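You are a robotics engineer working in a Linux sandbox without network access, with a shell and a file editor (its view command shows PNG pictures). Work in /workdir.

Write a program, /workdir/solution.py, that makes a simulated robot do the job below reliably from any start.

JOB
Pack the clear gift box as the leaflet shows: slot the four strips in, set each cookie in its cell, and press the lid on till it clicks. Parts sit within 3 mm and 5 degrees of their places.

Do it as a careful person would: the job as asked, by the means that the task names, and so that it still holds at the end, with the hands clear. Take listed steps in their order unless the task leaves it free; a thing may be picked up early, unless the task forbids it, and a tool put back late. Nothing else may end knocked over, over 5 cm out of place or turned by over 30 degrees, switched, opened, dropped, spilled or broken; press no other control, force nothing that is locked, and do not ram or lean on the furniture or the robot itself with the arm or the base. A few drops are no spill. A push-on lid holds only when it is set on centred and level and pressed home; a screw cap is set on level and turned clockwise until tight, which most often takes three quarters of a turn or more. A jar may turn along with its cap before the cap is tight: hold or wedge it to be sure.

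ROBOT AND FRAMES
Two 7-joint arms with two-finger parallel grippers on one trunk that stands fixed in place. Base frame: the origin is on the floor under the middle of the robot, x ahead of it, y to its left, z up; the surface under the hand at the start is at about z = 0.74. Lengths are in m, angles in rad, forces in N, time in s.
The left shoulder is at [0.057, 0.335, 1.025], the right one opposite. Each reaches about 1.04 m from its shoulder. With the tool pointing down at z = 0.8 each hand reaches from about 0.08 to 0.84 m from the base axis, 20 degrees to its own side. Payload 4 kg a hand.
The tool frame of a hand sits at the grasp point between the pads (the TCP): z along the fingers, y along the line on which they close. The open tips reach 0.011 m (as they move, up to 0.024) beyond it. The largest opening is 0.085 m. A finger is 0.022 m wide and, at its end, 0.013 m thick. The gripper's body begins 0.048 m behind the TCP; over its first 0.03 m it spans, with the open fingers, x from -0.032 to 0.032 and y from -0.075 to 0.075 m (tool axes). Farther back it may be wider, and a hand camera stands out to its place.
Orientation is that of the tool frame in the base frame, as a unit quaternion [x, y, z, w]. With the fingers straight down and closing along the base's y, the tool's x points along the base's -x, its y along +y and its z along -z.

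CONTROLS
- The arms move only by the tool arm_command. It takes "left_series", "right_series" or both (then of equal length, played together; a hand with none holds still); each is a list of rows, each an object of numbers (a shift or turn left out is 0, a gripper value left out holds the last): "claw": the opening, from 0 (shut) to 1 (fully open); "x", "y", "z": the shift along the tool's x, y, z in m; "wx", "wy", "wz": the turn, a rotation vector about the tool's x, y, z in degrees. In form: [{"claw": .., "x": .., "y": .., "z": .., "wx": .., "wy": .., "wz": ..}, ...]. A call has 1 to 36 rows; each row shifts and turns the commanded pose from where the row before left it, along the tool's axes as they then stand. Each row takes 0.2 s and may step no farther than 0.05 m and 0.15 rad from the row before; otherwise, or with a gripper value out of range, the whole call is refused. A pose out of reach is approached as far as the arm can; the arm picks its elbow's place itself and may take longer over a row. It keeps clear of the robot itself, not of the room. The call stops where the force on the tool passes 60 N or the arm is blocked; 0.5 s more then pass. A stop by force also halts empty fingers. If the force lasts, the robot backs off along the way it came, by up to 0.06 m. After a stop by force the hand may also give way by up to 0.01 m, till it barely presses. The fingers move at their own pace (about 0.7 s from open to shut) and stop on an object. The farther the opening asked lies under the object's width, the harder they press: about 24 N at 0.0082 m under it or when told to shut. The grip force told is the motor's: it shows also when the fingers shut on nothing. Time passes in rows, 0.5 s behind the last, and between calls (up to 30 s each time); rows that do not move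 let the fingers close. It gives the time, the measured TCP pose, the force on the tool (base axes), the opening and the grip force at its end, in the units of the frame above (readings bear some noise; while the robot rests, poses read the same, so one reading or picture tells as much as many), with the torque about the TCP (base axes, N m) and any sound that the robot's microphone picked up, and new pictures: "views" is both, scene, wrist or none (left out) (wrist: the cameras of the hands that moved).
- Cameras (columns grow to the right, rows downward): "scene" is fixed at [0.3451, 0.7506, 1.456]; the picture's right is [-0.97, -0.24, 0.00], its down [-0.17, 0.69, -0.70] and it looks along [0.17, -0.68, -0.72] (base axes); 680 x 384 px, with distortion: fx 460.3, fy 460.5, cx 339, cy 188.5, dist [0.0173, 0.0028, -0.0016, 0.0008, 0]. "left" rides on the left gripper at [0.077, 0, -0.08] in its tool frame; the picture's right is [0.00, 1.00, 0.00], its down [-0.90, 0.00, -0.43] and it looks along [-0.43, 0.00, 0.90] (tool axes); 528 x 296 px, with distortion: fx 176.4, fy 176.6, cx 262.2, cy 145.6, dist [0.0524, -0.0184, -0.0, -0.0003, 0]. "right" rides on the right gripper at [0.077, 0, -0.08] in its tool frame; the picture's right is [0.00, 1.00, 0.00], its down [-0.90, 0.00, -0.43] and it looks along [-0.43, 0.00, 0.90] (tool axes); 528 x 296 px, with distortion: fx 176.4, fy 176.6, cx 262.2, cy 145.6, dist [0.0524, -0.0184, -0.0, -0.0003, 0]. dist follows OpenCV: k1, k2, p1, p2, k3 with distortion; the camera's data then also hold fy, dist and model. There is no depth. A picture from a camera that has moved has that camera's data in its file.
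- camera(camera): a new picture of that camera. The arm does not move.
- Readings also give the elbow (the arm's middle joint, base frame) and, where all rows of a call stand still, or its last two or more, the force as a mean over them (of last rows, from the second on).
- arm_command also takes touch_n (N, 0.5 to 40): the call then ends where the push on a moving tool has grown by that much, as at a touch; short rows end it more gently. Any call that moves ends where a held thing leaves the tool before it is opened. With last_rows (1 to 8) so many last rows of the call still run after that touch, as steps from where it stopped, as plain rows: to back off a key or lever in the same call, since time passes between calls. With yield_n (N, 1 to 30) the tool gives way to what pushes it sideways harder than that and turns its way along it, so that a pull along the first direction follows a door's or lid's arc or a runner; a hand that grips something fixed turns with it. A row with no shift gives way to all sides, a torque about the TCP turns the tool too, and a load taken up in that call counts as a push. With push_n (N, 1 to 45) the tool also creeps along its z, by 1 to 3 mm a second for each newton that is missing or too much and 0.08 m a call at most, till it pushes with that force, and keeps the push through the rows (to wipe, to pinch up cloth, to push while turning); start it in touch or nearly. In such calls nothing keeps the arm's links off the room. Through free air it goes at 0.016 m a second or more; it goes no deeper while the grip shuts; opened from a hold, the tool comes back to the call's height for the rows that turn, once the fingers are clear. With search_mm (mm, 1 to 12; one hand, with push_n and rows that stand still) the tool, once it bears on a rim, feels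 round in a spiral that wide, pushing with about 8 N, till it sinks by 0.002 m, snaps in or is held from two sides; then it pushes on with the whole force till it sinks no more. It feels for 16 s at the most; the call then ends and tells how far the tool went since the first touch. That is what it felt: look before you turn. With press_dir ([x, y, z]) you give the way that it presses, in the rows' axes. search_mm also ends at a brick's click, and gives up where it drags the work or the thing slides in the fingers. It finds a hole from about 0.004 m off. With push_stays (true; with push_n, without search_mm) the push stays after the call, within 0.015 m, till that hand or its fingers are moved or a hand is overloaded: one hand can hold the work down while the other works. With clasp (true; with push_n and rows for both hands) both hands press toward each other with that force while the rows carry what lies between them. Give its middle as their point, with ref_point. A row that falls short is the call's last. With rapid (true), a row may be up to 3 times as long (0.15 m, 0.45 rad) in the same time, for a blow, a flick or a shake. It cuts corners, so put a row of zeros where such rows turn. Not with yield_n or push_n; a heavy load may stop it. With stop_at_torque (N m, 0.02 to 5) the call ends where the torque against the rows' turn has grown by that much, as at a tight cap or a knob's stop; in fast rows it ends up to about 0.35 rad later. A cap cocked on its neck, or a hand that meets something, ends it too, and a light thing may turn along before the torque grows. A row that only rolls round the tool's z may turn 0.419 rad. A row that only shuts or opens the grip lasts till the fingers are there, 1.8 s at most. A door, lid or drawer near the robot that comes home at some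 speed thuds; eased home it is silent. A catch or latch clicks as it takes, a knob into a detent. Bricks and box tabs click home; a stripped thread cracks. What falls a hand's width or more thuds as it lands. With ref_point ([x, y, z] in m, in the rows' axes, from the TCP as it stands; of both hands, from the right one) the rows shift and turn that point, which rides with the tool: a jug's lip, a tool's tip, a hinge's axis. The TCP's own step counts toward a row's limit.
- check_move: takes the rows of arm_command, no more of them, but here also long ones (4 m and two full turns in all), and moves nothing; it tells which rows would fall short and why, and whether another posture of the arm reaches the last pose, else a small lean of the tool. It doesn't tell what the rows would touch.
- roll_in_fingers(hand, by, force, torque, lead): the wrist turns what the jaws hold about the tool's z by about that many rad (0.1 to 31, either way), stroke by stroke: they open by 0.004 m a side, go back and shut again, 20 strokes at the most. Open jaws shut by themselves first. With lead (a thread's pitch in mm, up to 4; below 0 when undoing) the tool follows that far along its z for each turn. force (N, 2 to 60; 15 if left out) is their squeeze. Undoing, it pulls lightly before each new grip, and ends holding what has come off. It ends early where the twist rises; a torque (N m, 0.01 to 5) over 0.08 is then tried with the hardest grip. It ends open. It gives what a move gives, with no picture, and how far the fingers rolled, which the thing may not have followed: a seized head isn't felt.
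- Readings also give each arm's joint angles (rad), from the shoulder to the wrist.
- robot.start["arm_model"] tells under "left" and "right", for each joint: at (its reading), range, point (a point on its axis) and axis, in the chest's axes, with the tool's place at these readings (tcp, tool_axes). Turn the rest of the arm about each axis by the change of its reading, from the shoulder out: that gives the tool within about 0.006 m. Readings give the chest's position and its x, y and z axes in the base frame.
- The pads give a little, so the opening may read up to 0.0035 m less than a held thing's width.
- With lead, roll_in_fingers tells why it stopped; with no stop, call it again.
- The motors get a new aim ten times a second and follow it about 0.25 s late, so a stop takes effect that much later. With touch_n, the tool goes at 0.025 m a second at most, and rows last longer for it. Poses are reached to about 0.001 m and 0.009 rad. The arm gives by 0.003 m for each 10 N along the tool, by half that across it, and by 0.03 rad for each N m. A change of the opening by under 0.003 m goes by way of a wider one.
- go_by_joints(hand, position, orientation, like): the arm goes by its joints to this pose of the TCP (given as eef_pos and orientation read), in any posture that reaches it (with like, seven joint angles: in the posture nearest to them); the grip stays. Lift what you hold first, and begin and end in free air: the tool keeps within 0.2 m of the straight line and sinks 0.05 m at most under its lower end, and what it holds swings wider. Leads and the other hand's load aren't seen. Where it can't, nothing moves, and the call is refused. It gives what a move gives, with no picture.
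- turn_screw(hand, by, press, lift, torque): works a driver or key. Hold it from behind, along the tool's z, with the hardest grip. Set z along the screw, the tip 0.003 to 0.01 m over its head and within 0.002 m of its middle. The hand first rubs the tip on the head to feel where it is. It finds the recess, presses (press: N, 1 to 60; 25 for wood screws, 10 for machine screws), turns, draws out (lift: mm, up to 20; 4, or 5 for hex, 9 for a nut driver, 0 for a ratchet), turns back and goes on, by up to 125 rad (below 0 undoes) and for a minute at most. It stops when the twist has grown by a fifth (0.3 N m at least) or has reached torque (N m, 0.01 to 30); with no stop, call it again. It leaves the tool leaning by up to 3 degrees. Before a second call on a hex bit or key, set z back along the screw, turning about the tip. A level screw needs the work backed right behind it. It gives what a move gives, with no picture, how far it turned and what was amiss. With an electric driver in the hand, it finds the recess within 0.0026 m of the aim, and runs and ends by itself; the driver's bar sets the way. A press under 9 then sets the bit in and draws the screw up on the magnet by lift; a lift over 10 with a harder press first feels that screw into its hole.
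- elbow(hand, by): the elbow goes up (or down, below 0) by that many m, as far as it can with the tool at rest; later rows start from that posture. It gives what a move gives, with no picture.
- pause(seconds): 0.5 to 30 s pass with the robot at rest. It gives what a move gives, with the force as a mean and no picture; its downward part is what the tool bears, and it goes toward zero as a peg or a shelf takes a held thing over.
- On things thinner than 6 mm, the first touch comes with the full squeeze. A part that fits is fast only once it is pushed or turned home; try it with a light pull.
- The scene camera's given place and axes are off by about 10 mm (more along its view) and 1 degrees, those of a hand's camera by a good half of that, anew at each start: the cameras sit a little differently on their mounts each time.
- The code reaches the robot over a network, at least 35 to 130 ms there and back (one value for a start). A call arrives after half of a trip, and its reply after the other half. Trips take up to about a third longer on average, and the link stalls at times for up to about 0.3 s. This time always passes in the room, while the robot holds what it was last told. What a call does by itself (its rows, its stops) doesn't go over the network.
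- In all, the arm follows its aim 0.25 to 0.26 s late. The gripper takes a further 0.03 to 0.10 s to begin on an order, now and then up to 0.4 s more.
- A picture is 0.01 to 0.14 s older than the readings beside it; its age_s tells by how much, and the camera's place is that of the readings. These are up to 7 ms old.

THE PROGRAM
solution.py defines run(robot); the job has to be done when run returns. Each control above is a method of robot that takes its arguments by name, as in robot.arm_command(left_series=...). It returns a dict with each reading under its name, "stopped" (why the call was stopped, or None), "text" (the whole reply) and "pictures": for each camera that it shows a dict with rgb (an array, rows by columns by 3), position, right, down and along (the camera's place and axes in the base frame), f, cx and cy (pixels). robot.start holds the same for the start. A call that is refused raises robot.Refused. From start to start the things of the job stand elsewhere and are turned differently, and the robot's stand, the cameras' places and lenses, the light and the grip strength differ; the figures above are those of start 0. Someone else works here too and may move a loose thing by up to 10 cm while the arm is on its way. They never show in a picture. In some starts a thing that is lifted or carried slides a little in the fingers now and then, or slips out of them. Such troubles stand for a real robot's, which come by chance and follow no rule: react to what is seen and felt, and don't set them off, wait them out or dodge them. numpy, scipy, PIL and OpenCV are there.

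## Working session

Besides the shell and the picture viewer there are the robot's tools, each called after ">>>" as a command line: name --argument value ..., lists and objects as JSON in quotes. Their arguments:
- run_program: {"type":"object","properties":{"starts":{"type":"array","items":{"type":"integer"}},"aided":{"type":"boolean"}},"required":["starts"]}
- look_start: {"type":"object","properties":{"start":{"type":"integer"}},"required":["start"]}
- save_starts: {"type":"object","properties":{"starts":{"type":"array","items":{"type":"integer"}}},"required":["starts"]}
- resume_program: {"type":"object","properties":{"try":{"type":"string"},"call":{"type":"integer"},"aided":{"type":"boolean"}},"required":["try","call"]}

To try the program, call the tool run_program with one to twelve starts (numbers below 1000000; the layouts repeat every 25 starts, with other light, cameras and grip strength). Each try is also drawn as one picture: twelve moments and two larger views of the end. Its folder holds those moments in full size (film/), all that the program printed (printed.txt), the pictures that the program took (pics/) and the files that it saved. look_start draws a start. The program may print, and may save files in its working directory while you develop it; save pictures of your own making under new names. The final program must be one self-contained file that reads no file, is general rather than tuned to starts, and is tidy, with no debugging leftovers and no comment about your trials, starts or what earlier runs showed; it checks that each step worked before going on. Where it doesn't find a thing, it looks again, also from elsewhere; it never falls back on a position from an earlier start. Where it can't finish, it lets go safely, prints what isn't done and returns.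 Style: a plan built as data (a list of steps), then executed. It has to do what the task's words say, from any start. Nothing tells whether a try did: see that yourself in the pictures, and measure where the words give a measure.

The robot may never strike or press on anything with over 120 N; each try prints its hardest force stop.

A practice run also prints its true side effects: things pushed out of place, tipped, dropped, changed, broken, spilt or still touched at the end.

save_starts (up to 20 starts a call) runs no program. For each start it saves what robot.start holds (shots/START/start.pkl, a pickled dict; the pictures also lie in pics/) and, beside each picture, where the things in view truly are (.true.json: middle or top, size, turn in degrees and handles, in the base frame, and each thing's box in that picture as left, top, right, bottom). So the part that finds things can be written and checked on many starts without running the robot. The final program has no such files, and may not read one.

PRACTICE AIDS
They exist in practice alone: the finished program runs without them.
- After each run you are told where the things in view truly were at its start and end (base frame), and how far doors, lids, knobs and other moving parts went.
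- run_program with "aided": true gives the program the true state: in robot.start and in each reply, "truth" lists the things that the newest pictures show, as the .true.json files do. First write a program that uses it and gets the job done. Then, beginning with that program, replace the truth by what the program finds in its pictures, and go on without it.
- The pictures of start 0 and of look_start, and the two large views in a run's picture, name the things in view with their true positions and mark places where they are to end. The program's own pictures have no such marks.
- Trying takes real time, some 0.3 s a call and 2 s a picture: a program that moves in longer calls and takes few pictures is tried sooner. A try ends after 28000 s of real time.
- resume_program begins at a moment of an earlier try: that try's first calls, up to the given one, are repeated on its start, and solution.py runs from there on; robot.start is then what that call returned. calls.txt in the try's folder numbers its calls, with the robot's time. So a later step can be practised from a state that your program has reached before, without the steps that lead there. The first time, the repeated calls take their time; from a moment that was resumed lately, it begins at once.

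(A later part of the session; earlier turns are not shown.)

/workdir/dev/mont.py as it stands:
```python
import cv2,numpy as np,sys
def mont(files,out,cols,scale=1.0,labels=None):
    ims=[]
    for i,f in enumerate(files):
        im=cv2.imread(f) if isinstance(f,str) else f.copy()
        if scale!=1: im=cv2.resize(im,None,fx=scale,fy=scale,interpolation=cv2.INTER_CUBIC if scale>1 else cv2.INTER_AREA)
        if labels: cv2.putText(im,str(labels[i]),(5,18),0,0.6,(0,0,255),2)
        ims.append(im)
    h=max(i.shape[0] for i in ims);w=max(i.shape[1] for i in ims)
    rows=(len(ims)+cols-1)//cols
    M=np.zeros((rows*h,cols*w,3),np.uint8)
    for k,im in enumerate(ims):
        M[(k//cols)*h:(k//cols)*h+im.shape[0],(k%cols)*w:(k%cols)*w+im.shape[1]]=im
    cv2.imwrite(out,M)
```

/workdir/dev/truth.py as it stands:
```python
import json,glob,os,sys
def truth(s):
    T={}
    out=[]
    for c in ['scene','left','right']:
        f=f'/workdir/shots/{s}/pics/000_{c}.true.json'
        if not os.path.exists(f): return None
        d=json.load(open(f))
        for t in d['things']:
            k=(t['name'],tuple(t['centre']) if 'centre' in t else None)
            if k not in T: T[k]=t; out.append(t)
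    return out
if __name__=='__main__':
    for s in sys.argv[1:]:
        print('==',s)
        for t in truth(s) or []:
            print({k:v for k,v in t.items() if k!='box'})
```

View /workdir/dev/m1.png

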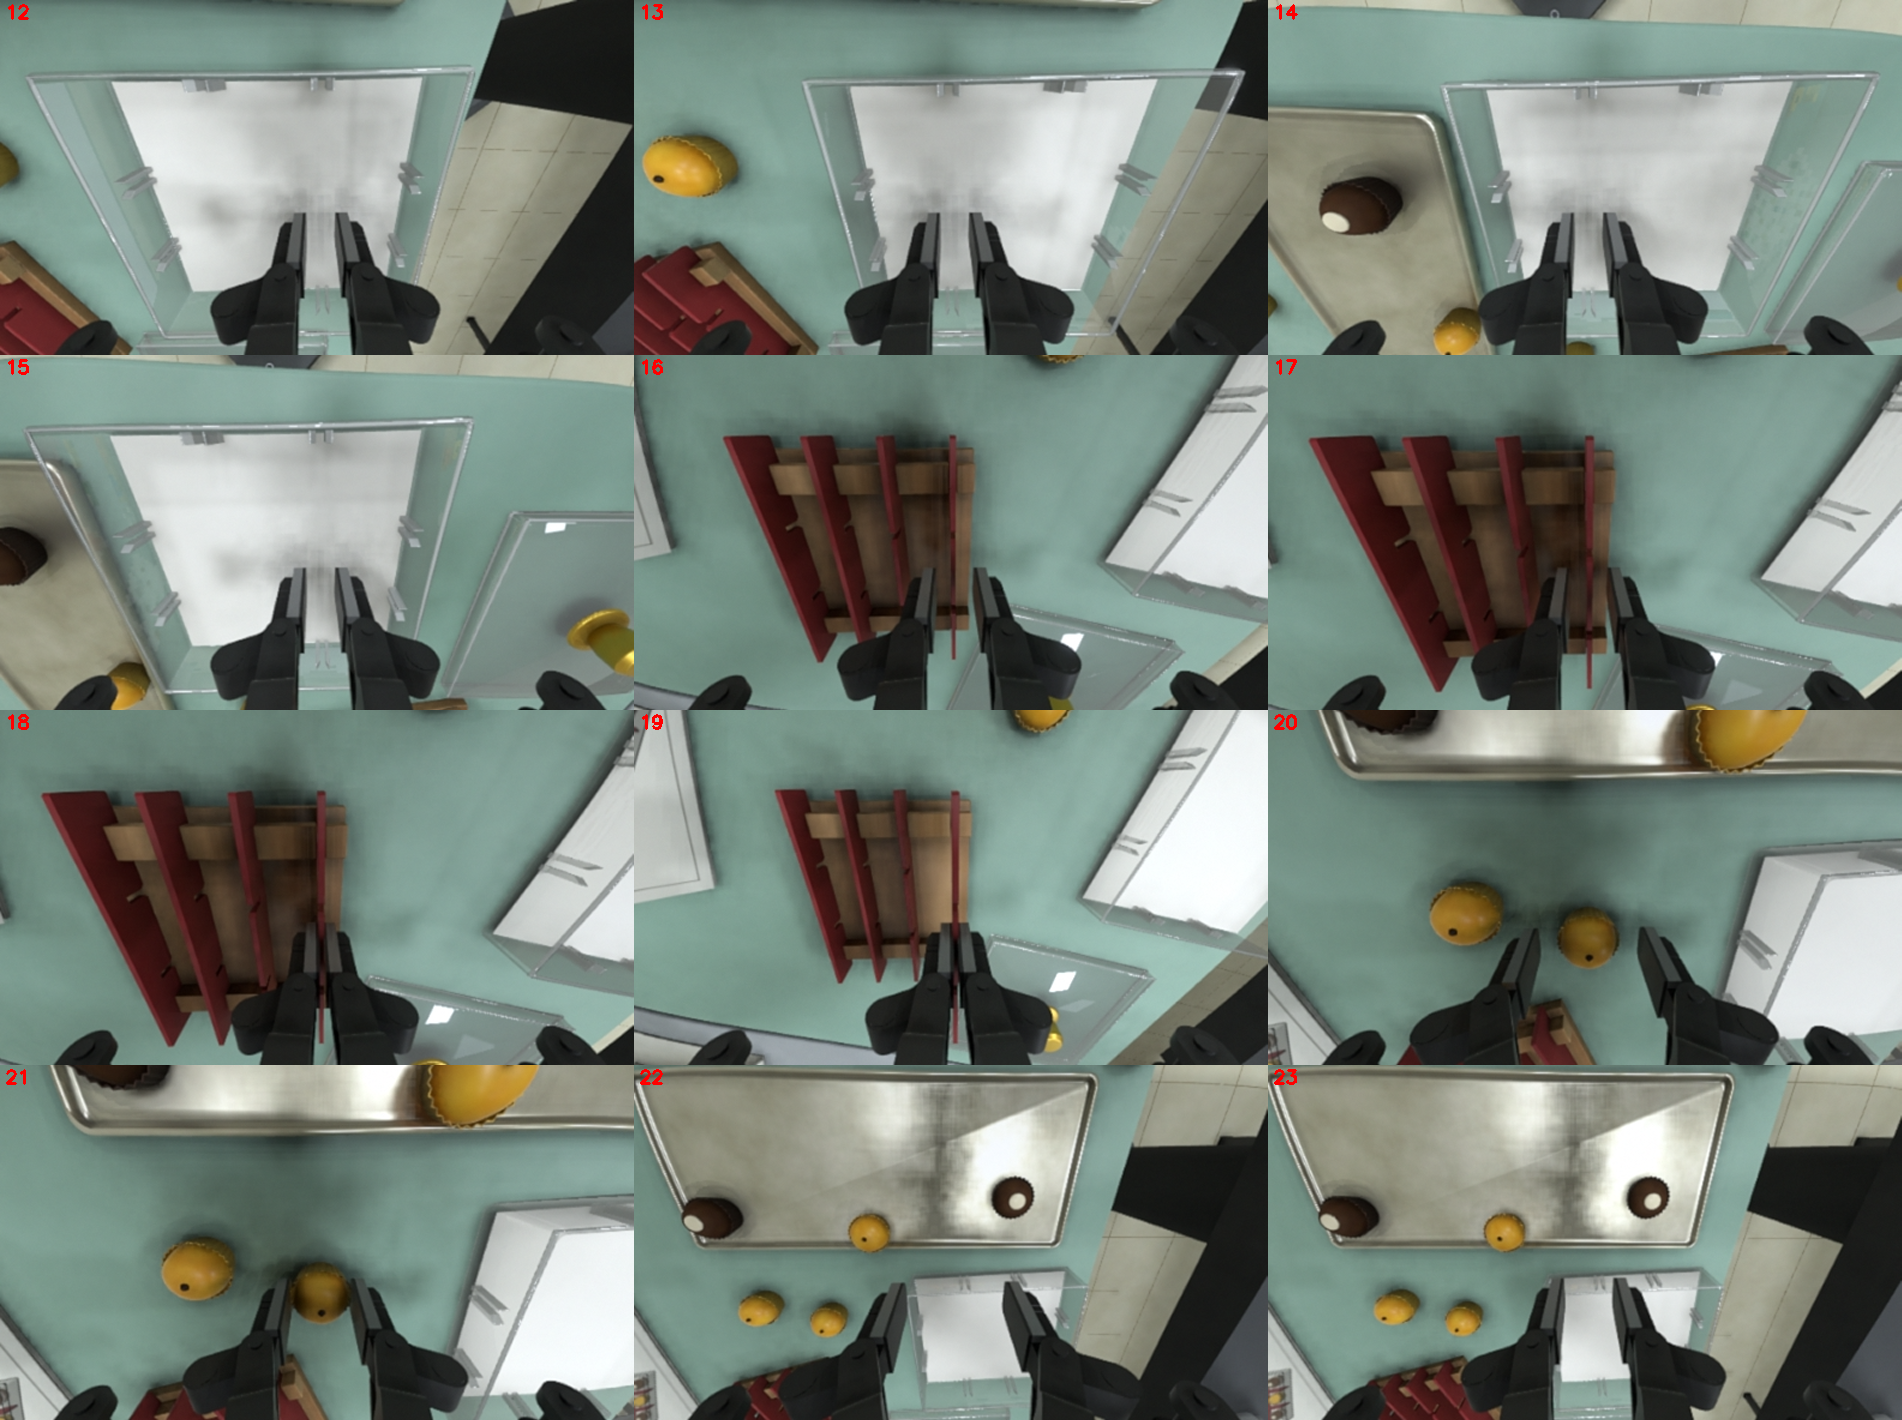

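```bash
cd /workdir/dev; python - <<'E'
from vis import *
from mont import mont
from truth import truth
L=pickle.load(open('../runs/004_start0/left.pkl','rb'))
print([(i,l['tag']) for i,l in enumerate(L)])
for s in range(25):
    T=truth(s)
    if T: print(s,[(t['yaw']) for t in T if t['name'] in('clear gift box','clear square lid')],end='; ')
E
ls ../runs/004_start0/*.pkl ../runs/005_start0/*.pkl; ls ../pics
```

```text
[(0, 'leaf'), (1, 'leaf'), (2, 'leaf'), (3, 'leaf'), (4, 'leaf'), (5, 'leaf'), (6, 'strips'), (7, 'strips'), (8, 'strips'), (9, 'box'), (10, 'box'), (11, 'box'), (12, 'lid'), (13, 'lid'), (14, 'cookie'), (15, 'cookie')]
0 [-87.0, 2.0]; 1 [-90.0, -96.0]; 2 [-98.0, 5.0]; 4 [-113.0, 175.0]; 7 [-4.0, -90.0]; 8 [-98.0, 10.0]; 9 [-98.0, -91.0]; 10 [169.0, 81.0]; 11 [-6.0, -77.0]; 12 [-91.0, 167.0]; 13 [-97.0, -83.0]; 15 [-102.0, 145.0]; 16 [175.0, 171.0]; 17 [177.0, -120.0]; 18 [-94.0, -169.0]; 19 [-85.0, -2.0]; 20 [-112.0, -87.0]; 21 [-86.0, 73.0]; 22 [-165.0, -96.0]; ../runs/004_start0/left.pklls: cannot access '../runs/005_start0/*.pkl': No such file or directory
```

```bash
cd /workdir/dev; python - <<'E'
from vis import *
from mont import mont
L=pickle.load(open('../runs/004_start0/left.pkl','rb'))
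I=[0,1,2,3,4,5,6,7,8,12,13,14]
mont([L[i]['pic']['rgb'][:,:,::-1] for i in I],'m1.png',3,1.25,I)
for i in I:
    l=L[i];e=Rot.from_matrix(l['R']@np.diag([-1,1,-1])).as_euler('ZYX',degrees=True)
    print(i,l['tag'],l['p'],e.round(0),l['w'])
E
```

```text
0 leaf [0.8014 0.2395 0.9615] [ -0. -25.  -0.] 0.0852
1 leaf [0.7987 0.1499 0.9591] [ -0. -25.   0.] 0.0852
2 leaf [0.8005 0.0615 0.9614] [  0. -25.  -0.] 0.0852
3 leaf [0.7587 0.0566 0.8796] [  0. -25.   0.] 0.0852
4 leaf [0.7616 0.1495 0.8809] [ -0. -25.  -0.] 0.0852
5 leaf [0.7606 0.2411 0.8797] [  0. -25.  -0.] 0.0852
6 strips [0.679  0.2372 0.8298] [18.  0.  0.] 0.0852
7 strips [0.6196 0.22   0.8307] [18. -0. -0.] 0.0852
8 strips [0.6613 0.2347 0.8282] [-43.   0.  -0.] 0.0852
12 lid [0.4937 0.3441 0.8307] [-0. -0. -0.] 0.0852
13 lid [0.4504 0.3408 0.8086] [-0. -0.  0.] 0.0852
14 cookie [0.6226 0.0951 0.7599] [ 0. -0. -0.] 0.0852
```

View /workdir/dev/m1.png

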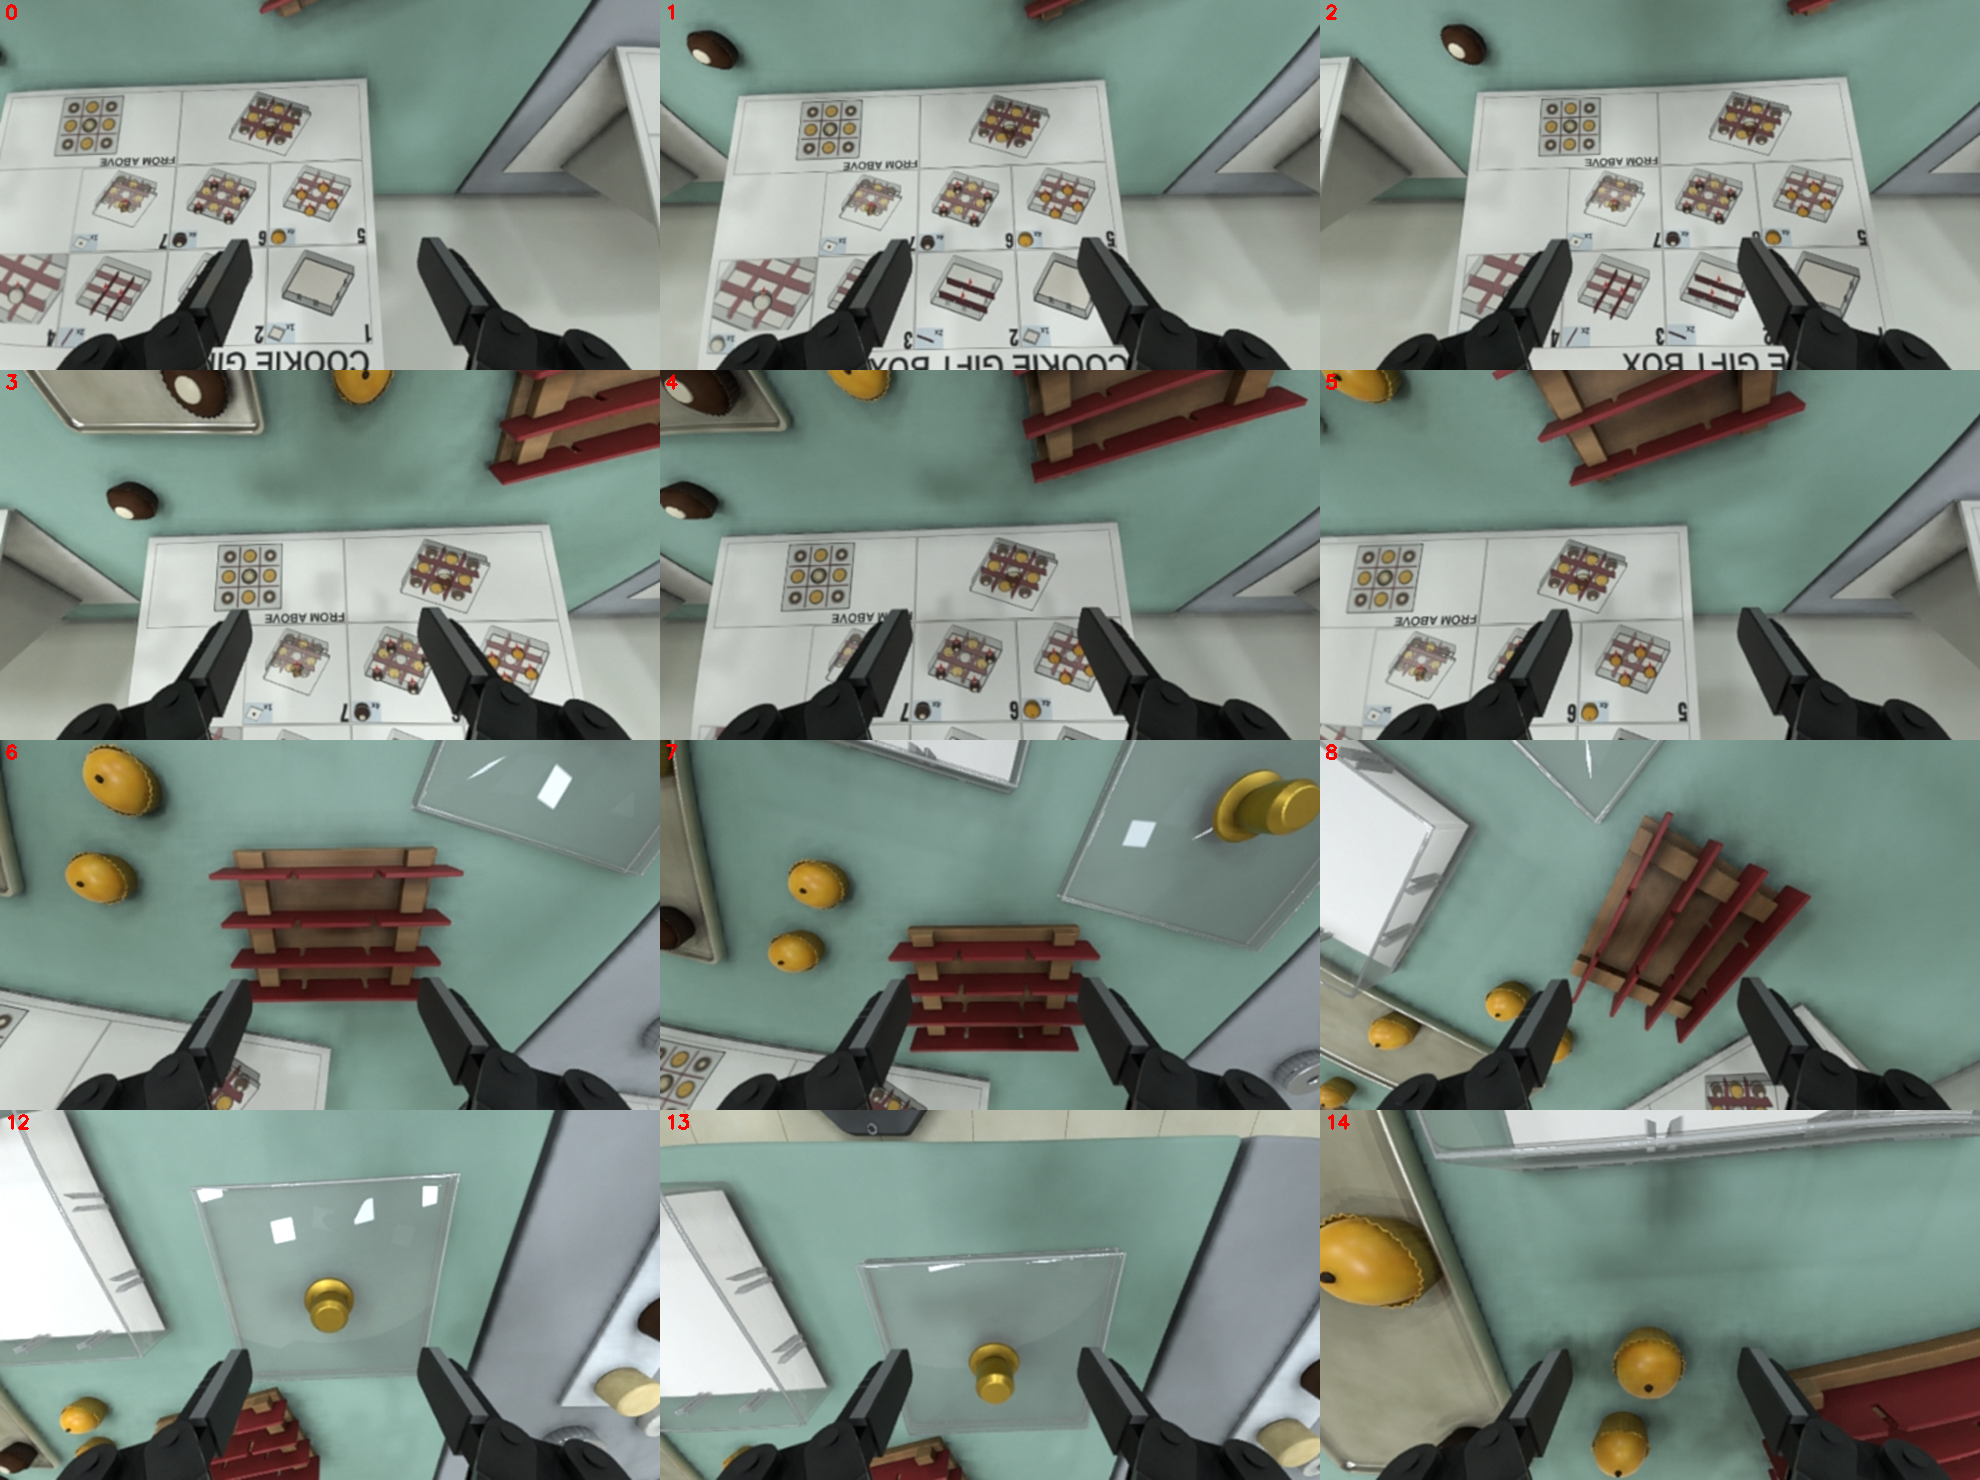

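```bash
cd /workdir/dev; python - <<'E'
import pickle,numpy as np
np.set_printoptions(precision=4,suppress=True,linewidth=200)
C=[]
for s in range(40):
    d=pickle.load(open(f'../shots/{s}/start.pkl','rb'))
    C.append(np.r_[d['chest position'],np.array(d['chest axes'])[0],d['pictures']['left']['f'],d['pictures']['right']['f'],d['left_eef_pos'],d['right_eef_pos']])
C=np.array(C);print(C.min(0));print(C.max(0))
print(d['arm_model']['left']['range'])
print(d['text'])
E
sed -n 1,12p ../runs/010_start25/calls.txt | cut -c1-250; cat ../runs/010_start25/printed.txt
```

```text
[ -0.0002  -0.0003   1.0246   1.      -0.0002   0.     176.4    176.4      0.4162   0.0585   0.9802   0.4089  -0.5902   0.9851]
[  0.0002   0.0002   1.025    1.       0.       0.     176.4    176.4      0.5306   0.3885   1.0874   0.5557  -0.0861   1.088 ]
[[-3.05433, 3.05433], [-2.19911, 2.19911], [-3.05433, 3.05433], [0.03491, 2.53073], [-3.05433, 3.05433], [-2.04204, 2.04204], [-3.05433, 3.05433]]
time: 0.0
left_eef_pos: [0.5097, 0.1883, 1.0458]
left_orientation: [0.0, 1.0, 0.0, 0.0]
left_wrist_force: [0.5, -0.5, -0.3]
left_wrist_torque: [-0.01, 0.01, -0.01]
left_grip_width: 0.085
left_finger_force: 0.1
left_joint angles: [-0.112, 0.48, -0.681, 1.34, 0.298, 1.422, 2.587]
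left_elbow: [0.2489, 0.3579, 1.4017]
right_eef_pos: [0.5284, -0.3272, 0.9867]
right_orientation: [0.0, 1.0, 0.0, 0.0]
right_wrist_force: [1.3, 0.2, -0.2]
right_wrist_torque: [0.0, 0.01, 0.0]
right_grip_width: 0.0854
right_finger_force: 0.0
right_joint angles: [-0.578, 0.623, -0.997, 1.482, 0.529, 1.325, 2.679]
right_elbow: [0.2566, -0.4672, 1.3706]
chest position: [-0.0001, 0.0, 1.0249]
chest axes: [[1.0, -0.0002, 0.0], [0.0002, 1.0, 0.0], [0.0, 0.0, 1.0]]
1 4.2 s go_by_joints
2 8.0 s go_by_joints
3 9.2 s arm_command
4 9.3 s camera
5 11.2 s arm_command
6 11.3 s camera
7 13.1 s arm_command
8 13.3 s camera
9 15.9 s arm_command
10 16.0 s camera
11 16.1 s camera
left 4.2 [-0.689, 0.557, -0.84, 1.489, 0.152, 1.243, 1.456] [0.2255, 0.4743, 1.3849] [0.5196 0.33   0.9996] None
right 8.0 [-0.688, 0.557, -0.84, 1.484, 0.152, 1.246, 1.461] [0.2246, -0.4741, 1.3862] [ 0.5206 -0.3302  1.0005] None
[-0.157, 0.586, -0.803, 1.424, 0.202, 1.152, 0.979] [-0.84, 0.614, -0.836, 1.398, 0.185, 1.33, 1.621]
```

```bash
mkdir -p /workdir/dev/src; cd /workdir/dev/src; cat > a_core.py <<'E'
"""Pack the clear gift box: slot in four strips, set nine cookies, press on the lid.

A pose is [x, y, z, yaw, pitch, roll] in metres and radians.  For a hand, zero angles mean fingers
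straight down with the camera behind them (toward -x); positive pitch points the fingers forward.
"""
from dataclasses import dataclass
from itertools import product
from typing import Callable

import cv2
import numpy as np
from scipy.ndimage import map_coordinates
from scipy.optimize import least_squares
from scipy.spatial.transform import Rotation

MM = 0.001
DEG = np.pi / 180
QUARTER = np.pi / 2
TABLE = 0.74

# The robot.
TOOL_AXES = np.diag([-1.0, 1.0, -1.0])
CAMERA_PLACE = np.array([-77, 0, 80]) * MM
CAMERA_TILT = 25.5 * DEG
CAMERA_AXES = np.array([[0, np.cos(CAMERA_TILT), np.sin(CAMERA_TILT)],
                        [1, 0, 0],
                        [0, np.sin(CAMERA_TILT), -np.cos(CAMERA_TILT)]])
SHOULDER = np.array([0.06, 0.335, 1.025])
ARM_REACH = 0.722
WRIST_TO_TCP = 0.3095
WRIST_TURN = (5 * DEG, 285 * DEG)
POSTURE = [-0.4, 0.55, -0.7, 1.4, 0.35, 1.4, 1.1]
WIDEST = 85 * MM
TRAVEL = TABLE + 95 * MM


class Setback(Exception):
    """A step did not come off and has to be begun afresh."""


# ---------------------------------------------------------------- poses

def pose_of(x=0.0, y=0.0, z=0.0, yaw=0.0, pitch=0.0, roll=0.0):
    return np.array([x, y, z, yaw, pitch, roll], float)


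def axes_of(pose):
    return Rotation.from_euler("ZYX", pose[3:6] * [1, -1, 1]).as_matrix()


def nearest_angle(angle, near, period=2 * np.pi):
    return angle + period * np.round((near - angle) / period)


def pose_from(place, axes, near_yaw=0.0):
    yaw, pitch, roll = Rotation.from_matrix(axes).as_euler("ZYX")
    return np.r_[place, nearest_angle(yaw, near_yaw), -pitch, roll]


def carry(pose, points):
    """Points given in a body's frame, in the frame in which its pose is given."""
    return pose[:3] + np.asarray(points) @ axes_of(pose).T


def local(pose, points):
    return (np.asarray(points) - pose[:3]) @ axes_of(pose)


def compose(first, second):
    return pose_from(carry(first, second[:3]), axes_of(first) @ axes_of(second), first[3] + second[3])


def inverse(pose):
    return pose_from(local(pose, np.zeros(3)), axes_of(pose).T, -pose[3])


def at_height(pose, z):
    return np.r_[pose[:2], z, pose[3:]]


def apart(first, second):
    return float(np.hypot(*(first[:2] - second[:2])))


def block(*spans):
    """The corners of a block from its spans in x, y and z."""
    return np.array(list(product(*spans)), float)


def fingertip(opening):
    """How far the fingertips reach beyond the TCP at an opening."""
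    return np.sqrt((57 * MM) ** 2 - (opening / 2 - 6.5 * MM) ** 2) - 32.9 * MM


# ---------------------------------------------------------------- pictures

class View:
    """A picture of a hand's camera, and the geometry that ties it to the room."""

    def __init__(self, picture, tool, opening, mount):
        self.rgb = cv2.GaussianBlur(np.float32(picture["rgb"]), (0, 0), 0.6)
        self.focal = np.array([picture["f"], picture.get("fy", picture["f"])])
        self.middle = np.array([picture["cx"], picture["cy"]])
        self.distortion = np.array(picture.get("dist", np.zeros(5)))
        self.tool, self.opening = tool, opening
        self.remount(mount)
        self.clear = self.beside_fingers()

    def remount(self, mount):
        """Place the camera; mount is its shift and turn from the nominal seat on the hand."""
        self.eye = carry(self.tool, CAMERA_PLACE + mount[:3])
        self.axes = axes_of(self.tool) @ Rotation.from_rotvec(mount[3:]).as_matrix() @ CAMERA_AXES

    def slopes(self, points):
        seen = (points - self.eye) @ self.axes
        return seen[..., :2] / np.maximum(seen[..., 2:], 1e-3)

    def pixels(self, points):
        x, y = np.moveaxis(np.clip(self.slopes(points), -1.8, 1.8), -1, 0)
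        k1, k2, p1, p2, k3 = self.distortion
        r2 = np.minimum(x * x + y * y, 3.3)
        gain = 1 + r2 * (k1 + r2 * (k2 + r2 * k3))
        bent = [x * gain + 2 * p1 * x * y + p2 * (r2 + 2 * x * x),
                y * gain + 2 * p2 * x * y + p1 * (r2 + 2 * y * y)]
        return np.stack(bent, -1) * self.focal + self.middle

    def beside_fingers(self):
        """A mask of the pixels that the hand's own fingers leave free."""
        mask = np.ones(self.rgb.shape[:2], np.float32)
        inner, tip = self.opening / 2, -fingertip(self.opening)
        parts = [((-12, 12), (-0.5, 14.5), (-1, 40)), ((-15, 15), (0, 22), (34, 62)),
                 ((-15, 15), (10, 42), (42, 62)), ((-20, 20), (-0.5 * inner / MM, 26), (62, 85))]
        for part, side in product(parts, (1, -1)):
            corners = (block(*part) * MM + [0, inner, tip]) * [1, side, 1]
            hull = cv2.convexHull(np.int32(np.round(self.pixels(carry(self.tool, corners)))))
            cv2.fillConvexPoly(mask, hull, 0)
        mask[:2] = mask[-2:] = mask[:, :2] = mask[:, -2:] = 0
        return mask

    def colours(self, pixels):
        """The colours at pixels, and whether each lies in the free part of the picture."""
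        where = [pixels[..., 1], pixels[..., 0]]
        rgb = [map_coordinates(self.rgb[..., k], where, order=1, mode="nearest") for k in range(3)]
        return np.stack(rgb, -1), map_coordinates(self.clear, where, order=0) > 0.5

    def chart(self, pose, half, step):
        """The picture laid on the x-y plane of a pose: colours, free mask and the grid's points."""
        ticks = np.arange(-round(half / step), round(half / step) + 1) * step
        x, y = np.meshgrid(ticks, ticks, indexing="ij")
        points = carry(pose, np.dstack([x, y, 0 * x]))
        pixels = np.float32(self.pixels(points))
        rgb = cv2.remap(self.rgb, pixels, None, cv2.INTER_LINEAR, borderMode=cv2.BORDER_REPLICATE)
        return rgb, cv2.remap(self.clear, pixels, None, cv2.INTER_NEAREST) > 0.5, points


@dataclass
class Shape:
    """A convex thing: its corners, how its edge stands out, and which of its outline is usable."""
    corners: np.ndarray
    contrast: Callable
    usable: Callable = None


def outline(view, shape, pose):
    """Points of the body along its outline in a view, their pixels and outward normals."""
    slopes = view.slopes(carry(pose, shape.corners))
    ring = cv2.convexHull(np.float32(slopes), returnPoints=False).ravel()
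    ring = np.r_[ring, ring[0]]
    run = np.r_[0, np.cumsum(np.linalg.norm(np.diff(slopes[ring], axis=0), axis=1))] * view.focal[0]
    stations = np.linspace(0, run[-1], int(np.clip(run[-1] / 2, 24, 400)), endpoint=False) + 0.5
    points, ahead = (np.stack([np.interp(at, run, axis) for axis in shape.corners[ring].T], -1)
                     for at in (stations, stations + 0.1))
    pixels = view.pixels(carry(pose, points))
    along = view.pixels(carry(pose, ahead)) - pixels
    normals = along[:, ::-1] * [1, -1] / (np.linalg.norm(along, axis=1, keepdims=True) + 1e-12)
    keep = view.colours(pixels)[1]
    if shape.usable:
        keep &= shape.usable(points, local(pose, view.eye))
    return points[keep], pixels[keep], normals[keep]


def find_edges(view, shape, pose, reach):
    """Search up to reach pixels across the expected outline for the thing's edge."""
    points, pixels, normals = outline(view, shape, pose)
    steps = np.arange(-reach - 1, reach + 1.1, 0.25)
    colours, free = view.colours(pixels[:, None] + steps[:, None] * normals[:, None])
    strength = shape.contrast(colours[:, :-8], colours[:, 8:]) * (free[:, :-8] & free[:, 8:])
    steps, best = steps[4:-4], strength.argmax(1)
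    peak = strength.max(1, keepdims=True)
    weights = np.maximum(strength - 0.6 * peak, 0) * (abs(steps - steps[best, None]) < 2) + 1e-12
    edges = pixels + (weights @ steps / weights.sum(1))[:, None] * normals
    found = (peak[:, 0] > 1) & (best > 0) & (best < len(steps) - 1)
    return points[found], edges[found], normals[found], len(points)


def fit(views, shape, guess, spread, reaches=(8, 4, 2.5)):
    """Fit a pose to a thing's edges; gives it and the share of the outline that agrees with it.

    spread says how far each number may be from the guess (0: fixed).  Six more numbers in both,
    after the pose, make the camera's mount part of the fit.
    """
    guess, spread = np.array(guess, float), np.array(spread, float)
    loose = spread > 0
    scaled = np.zeros(loose.sum())

    def settle(scaled):
        numbers = guess.copy()
        numbers[loose] += scaled * spread[loose]
        if len(numbers) > 6:
            for view in views:
                view.remount(numbers[6:])
        return numbers

    def misses(scaled):
        pose = settle(scaled)[:6]
        return np.concatenate([((view.pixels(carry(pose, points)) - edges) * normals).sum(1)
                               for view, (points, edges, normals, _) in zip(views, seen)])

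    for reach in reaches:
        seen = [find_edges(view, shape, settle(scaled)[:6], reach) for view in views]
        scaled = least_squares(lambda s: np.r_[misses(s), 0.3 * s], scaled, f_scale=0.5,
                               loss="soft_l1" if reach > 4 else "cauchy").x
    expected = max(sum(item[3] for item in seen), 20)
    return settle(scaled), (abs(misses(scaled)) < 1).sum() / expected


# ---------------------------------------------------------------- hands

class Hand:
    """One arm: its readings, its moves and its camera."""

    def __init__(self, robot, name):
        self.robot, self.name = robot, name
        self.side = 1 if name == "left" else -1
        self.shoulder = SHOULDER * [1, self.side, 1]
        self.mount = np.zeros(6)
        self.level = 0.0
        self.biases = []
        self.read(robot.start, 0.0)

    def read(self, reply, near_yaw):
        place = np.array(reply[self.name + "_eef_pos"]) - [0, 0, self.level]
        axes = Rotation.from_quat(reply[self.name + "_orientation"]).as_matrix() @ TOOL_AXES
        self.pose = pose_from(place, axes, near_yaw)
        self.opening = reply[self.name + "_grip_width"]
        self.force = np.array(reply[self.name + "_wrist_force"])
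        self.torque = np.array(reply[self.name + "_wrist_torque"])
        self.stopped = reply["stopped"]
        self.reply = reply

    def bearing(self, place):
        return np.arctan2(*(place[:2] - self.shoulder[:2])[::-1])

    def turn(self, pose):
        """How far the wrist is turned from the end of its range toward the other end."""
        return self.side * (pose[3] - self.bearing(pose))

    def overreach(self, pose):
        return np.linalg.norm(carry(pose, [0, 0, WRIST_TO_TCP]) - self.shoulder) - ARM_REACH

    def reaches(self, pose):
        return self.overreach(pose) <= 0 and WRIST_TURN[0] <= self.turn(pose) <= WRIST_TURN[1]

    def yaws(self, place, yaw, period):
        """The yaws alike to one, by a period, that the wrist can take at a place; nearest first."""
        alike = nearest_angle(yaw, self.pose[3], period) + period * np.arange(-48, 49)
        turns = self.side * (alike - self.bearing(place))
        alike = alike[(turns >= WRIST_TURN[0]) & (turns <= WRIST_TURN[1])]
        return sorted(alike, key=lambda angle: abs(angle - self.pose[3]))

    def viewpoint(self, spot, height, yaw, pitch=0.0, roll=0.0):
        """The pose with the camera at a height over a spot, drawn in as far as the reach demands."""
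        pose = pose_of(*spot[:2], TABLE + height, yaw, pitch, roll)
        pose[:3] = carry(pose, -CAMERA_PLACE)
        while self.overreach(pose) > 0:
            pose[:2] += 0.005 * (self.shoulder - pose[:3])[:2]
        return pose

    def command(self, rows, near_yaw, **options):
        self.read(self.robot.arm_command(**{self.name + "_series": rows}, **options), near_yaw)

    def move(self, *targets, opening=None, step=0.04, rest=0, **options):
        """Go through poses in straight lines; True unless something stopped the arm."""
        poses = [self.pose]
        for target in targets:
            change = target - poses[-1]
            tilt = np.hypot(*change[4:])
            count = max(np.linalg.norm(change[:3]) / step, np.hypot(change[3], tilt) / 0.13, 1e-9)
            poses += list(np.linspace(poses[-1], target, int(np.ceil(count)) + 1)[1:])
        poses += [poses[-1]] * rest
        rows = []
        for before, after in zip(poses, poses[1:]):
            shift = local(before, after[:3]) @ TOOL_AXES
            turn = Rotation.from_matrix(axes_of(before).T @ axes_of(after)).as_rotvec() @ TOOL_AXES
            rows.append(dict(zip(("x", "y", "z", "wx", "wy", "wz"), map(float, np.r_[shift, turn / DEG]))))
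        if opening is not None:
            rows[0]["claw"] = float(opening / WIDEST)
        for first in range(0, len(rows), 36):
            self.command(rows[first:first + 36], poses[first:first + 37][-1][3], **options)
            if self.stopped:
                return False
        return True

    def go(self, *targets, **options):
        if not self.move(*targets, **options):
            raise Setback(f"the {self.name} arm was stopped: {self.stopped}")
        if np.linalg.norm((self.pose - targets[-1])[:3]) > 8 * MM:
            raise Setback(f"the {self.name} arm fell short")

    def travel(self, target, **options):
        """Go to a pose by way of the height at which the fingers clear everything."""
        stops = [at_height(self.pose, TRAVEL)] if self.pose[2] < TRAVEL - 5 * MM else []
        stops += [at_height(target, TRAVEL)] if target[2] < TRAVEL - 5 * MM else []
        self.go(*stops, target, **options)

    def settle(self, target, tolerance=0.45 * MM):
        """Work off what a move left over."""
        for _ in range(4):
            miss = abs(self.pose - target)
            if np.hypot(*miss[:2]) < tolerance and miss[2] < 2 * tolerance and max(miss[3:]) < 0.35 * DEG:
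                break
            self.go(target)

    def grip(self, opening):
        self.command([{"claw": float(opening / WIDEST)}], self.pose[3])

    def look(self):
        picture = self.robot.camera(camera=self.name)["pictures"][self.name]
        given = np.array([picture["right"], picture["down"], picture["along"]]).T
        tool = pose_from(self.pose[:3], given @ CAMERA_AXES.T, self.pose[3])
        self.biases.append(picture["position"] - carry(tool, CAMERA_PLACE) - [0, 0, self.level])
        tool[:3] += (self.biases[-1] - np.mean(self.biases, axis=0)) / 2
        return View(picture, tool, self.opening, self.mount)

    def take_posture(self):
        pose = pose_of(0.52, self.side * 0.33, 1.0, self.side * QUARTER, -15 * DEG)
        turned = Rotation.from_matrix(axes_of(pose) @ TOOL_AXES).as_quat()
        self.read(self.robot.go_by_joints(hand=self.name, position=pose[:3].tolist(),
                                          orientation=turned.tolist(), like=POSTURE), pose[3])

    def park(self):
        pose = pose_of(0.38, self.side * 0.52, 1.0, self.side * QUARTER)
        if apart(self.pose, pose) > 0.02:
            self.go(at_height(self.pose, max(self.pose[2], TRAVEL)), pose)


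E
cd ..; cat > dv.py <<'E'
import sys,glob,pickle,time
src=''.join(open(f).read() for f in sorted(glob.glob('/workdir/dev/src/*.py')))
exec(compile(src,'src','exec'))
from mont import mont
np.set_printoptions(precision=4,suppress=True,linewidth=200)
def oldview(l,mount=np.zeros(6)):
    pic=l['pic'];given=np.array([pic['right'],pic['down'],pic['along']]).T
    tool=pose_from(l['p'],given@CAMERA_AXES.T)
    tool[:3]=pic['position']-axes_of(tool)@CAMERA_PLACE
    return View(pic,tool,l['w'],mount)
def oldmount(y):
    return np.r_[CAMERA_AXES@y[:3],CAMERA_AXES@y[3:6]]
def bgr(v): return np.uint8(np.clip(v.rgb[:,:,::-1],0,255)).copy()
def draw(v,shape,pose,k=2,reach=2.5,im=None):
    if im is None: im=cv2.resize(bgr(v),None,fx=k,fy=k,interpolation=cv2.INTER_CUBIC)
    _,px,n=outline(v,shape,pose)
    for p in px: cv2.circle(im,tuple(int(round(a)) for a in (p+.5)*k-.5),0 if k<4 else 1,(255,0,255),-1)
    if reach:
        for p in find_edges(v,shape,pose,reach)[1]: cv2.circle(im,tuple(int(round(a)) for a in (p+.5)*k-.5),0 if k<4 else 1,(255,255,0),-1)
    return im
E
python - <<'E'
from dv import *
L=pickle.load(open('../runs/006_start0/left.pkl','rb'))
m=oldmount(np.load('y006_0.npy'));print(m)
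ims=[]
for i in [1,12,18,20,21,22]:
    v=oldview(L[i],m);im=cv2.resize(bgr(v),None,fx=1.8,fy=1.8)
    c,_=cv2.findContours(cv2.resize(np.uint8(v.clear),None,fx=1.8,fy=1.8,interpolation=0),cv2.RETR_LIST,cv2.CHAIN_APPROX_NONE)
    cv2.drawContours(im,c,-1,(0,0,255),1);ims.append(im)
mont(ims,'m1.png',2)
E
```

```text
[-0.0038 -0.0024 -0.0021  0.0001  0.0016 -0.0054]
```

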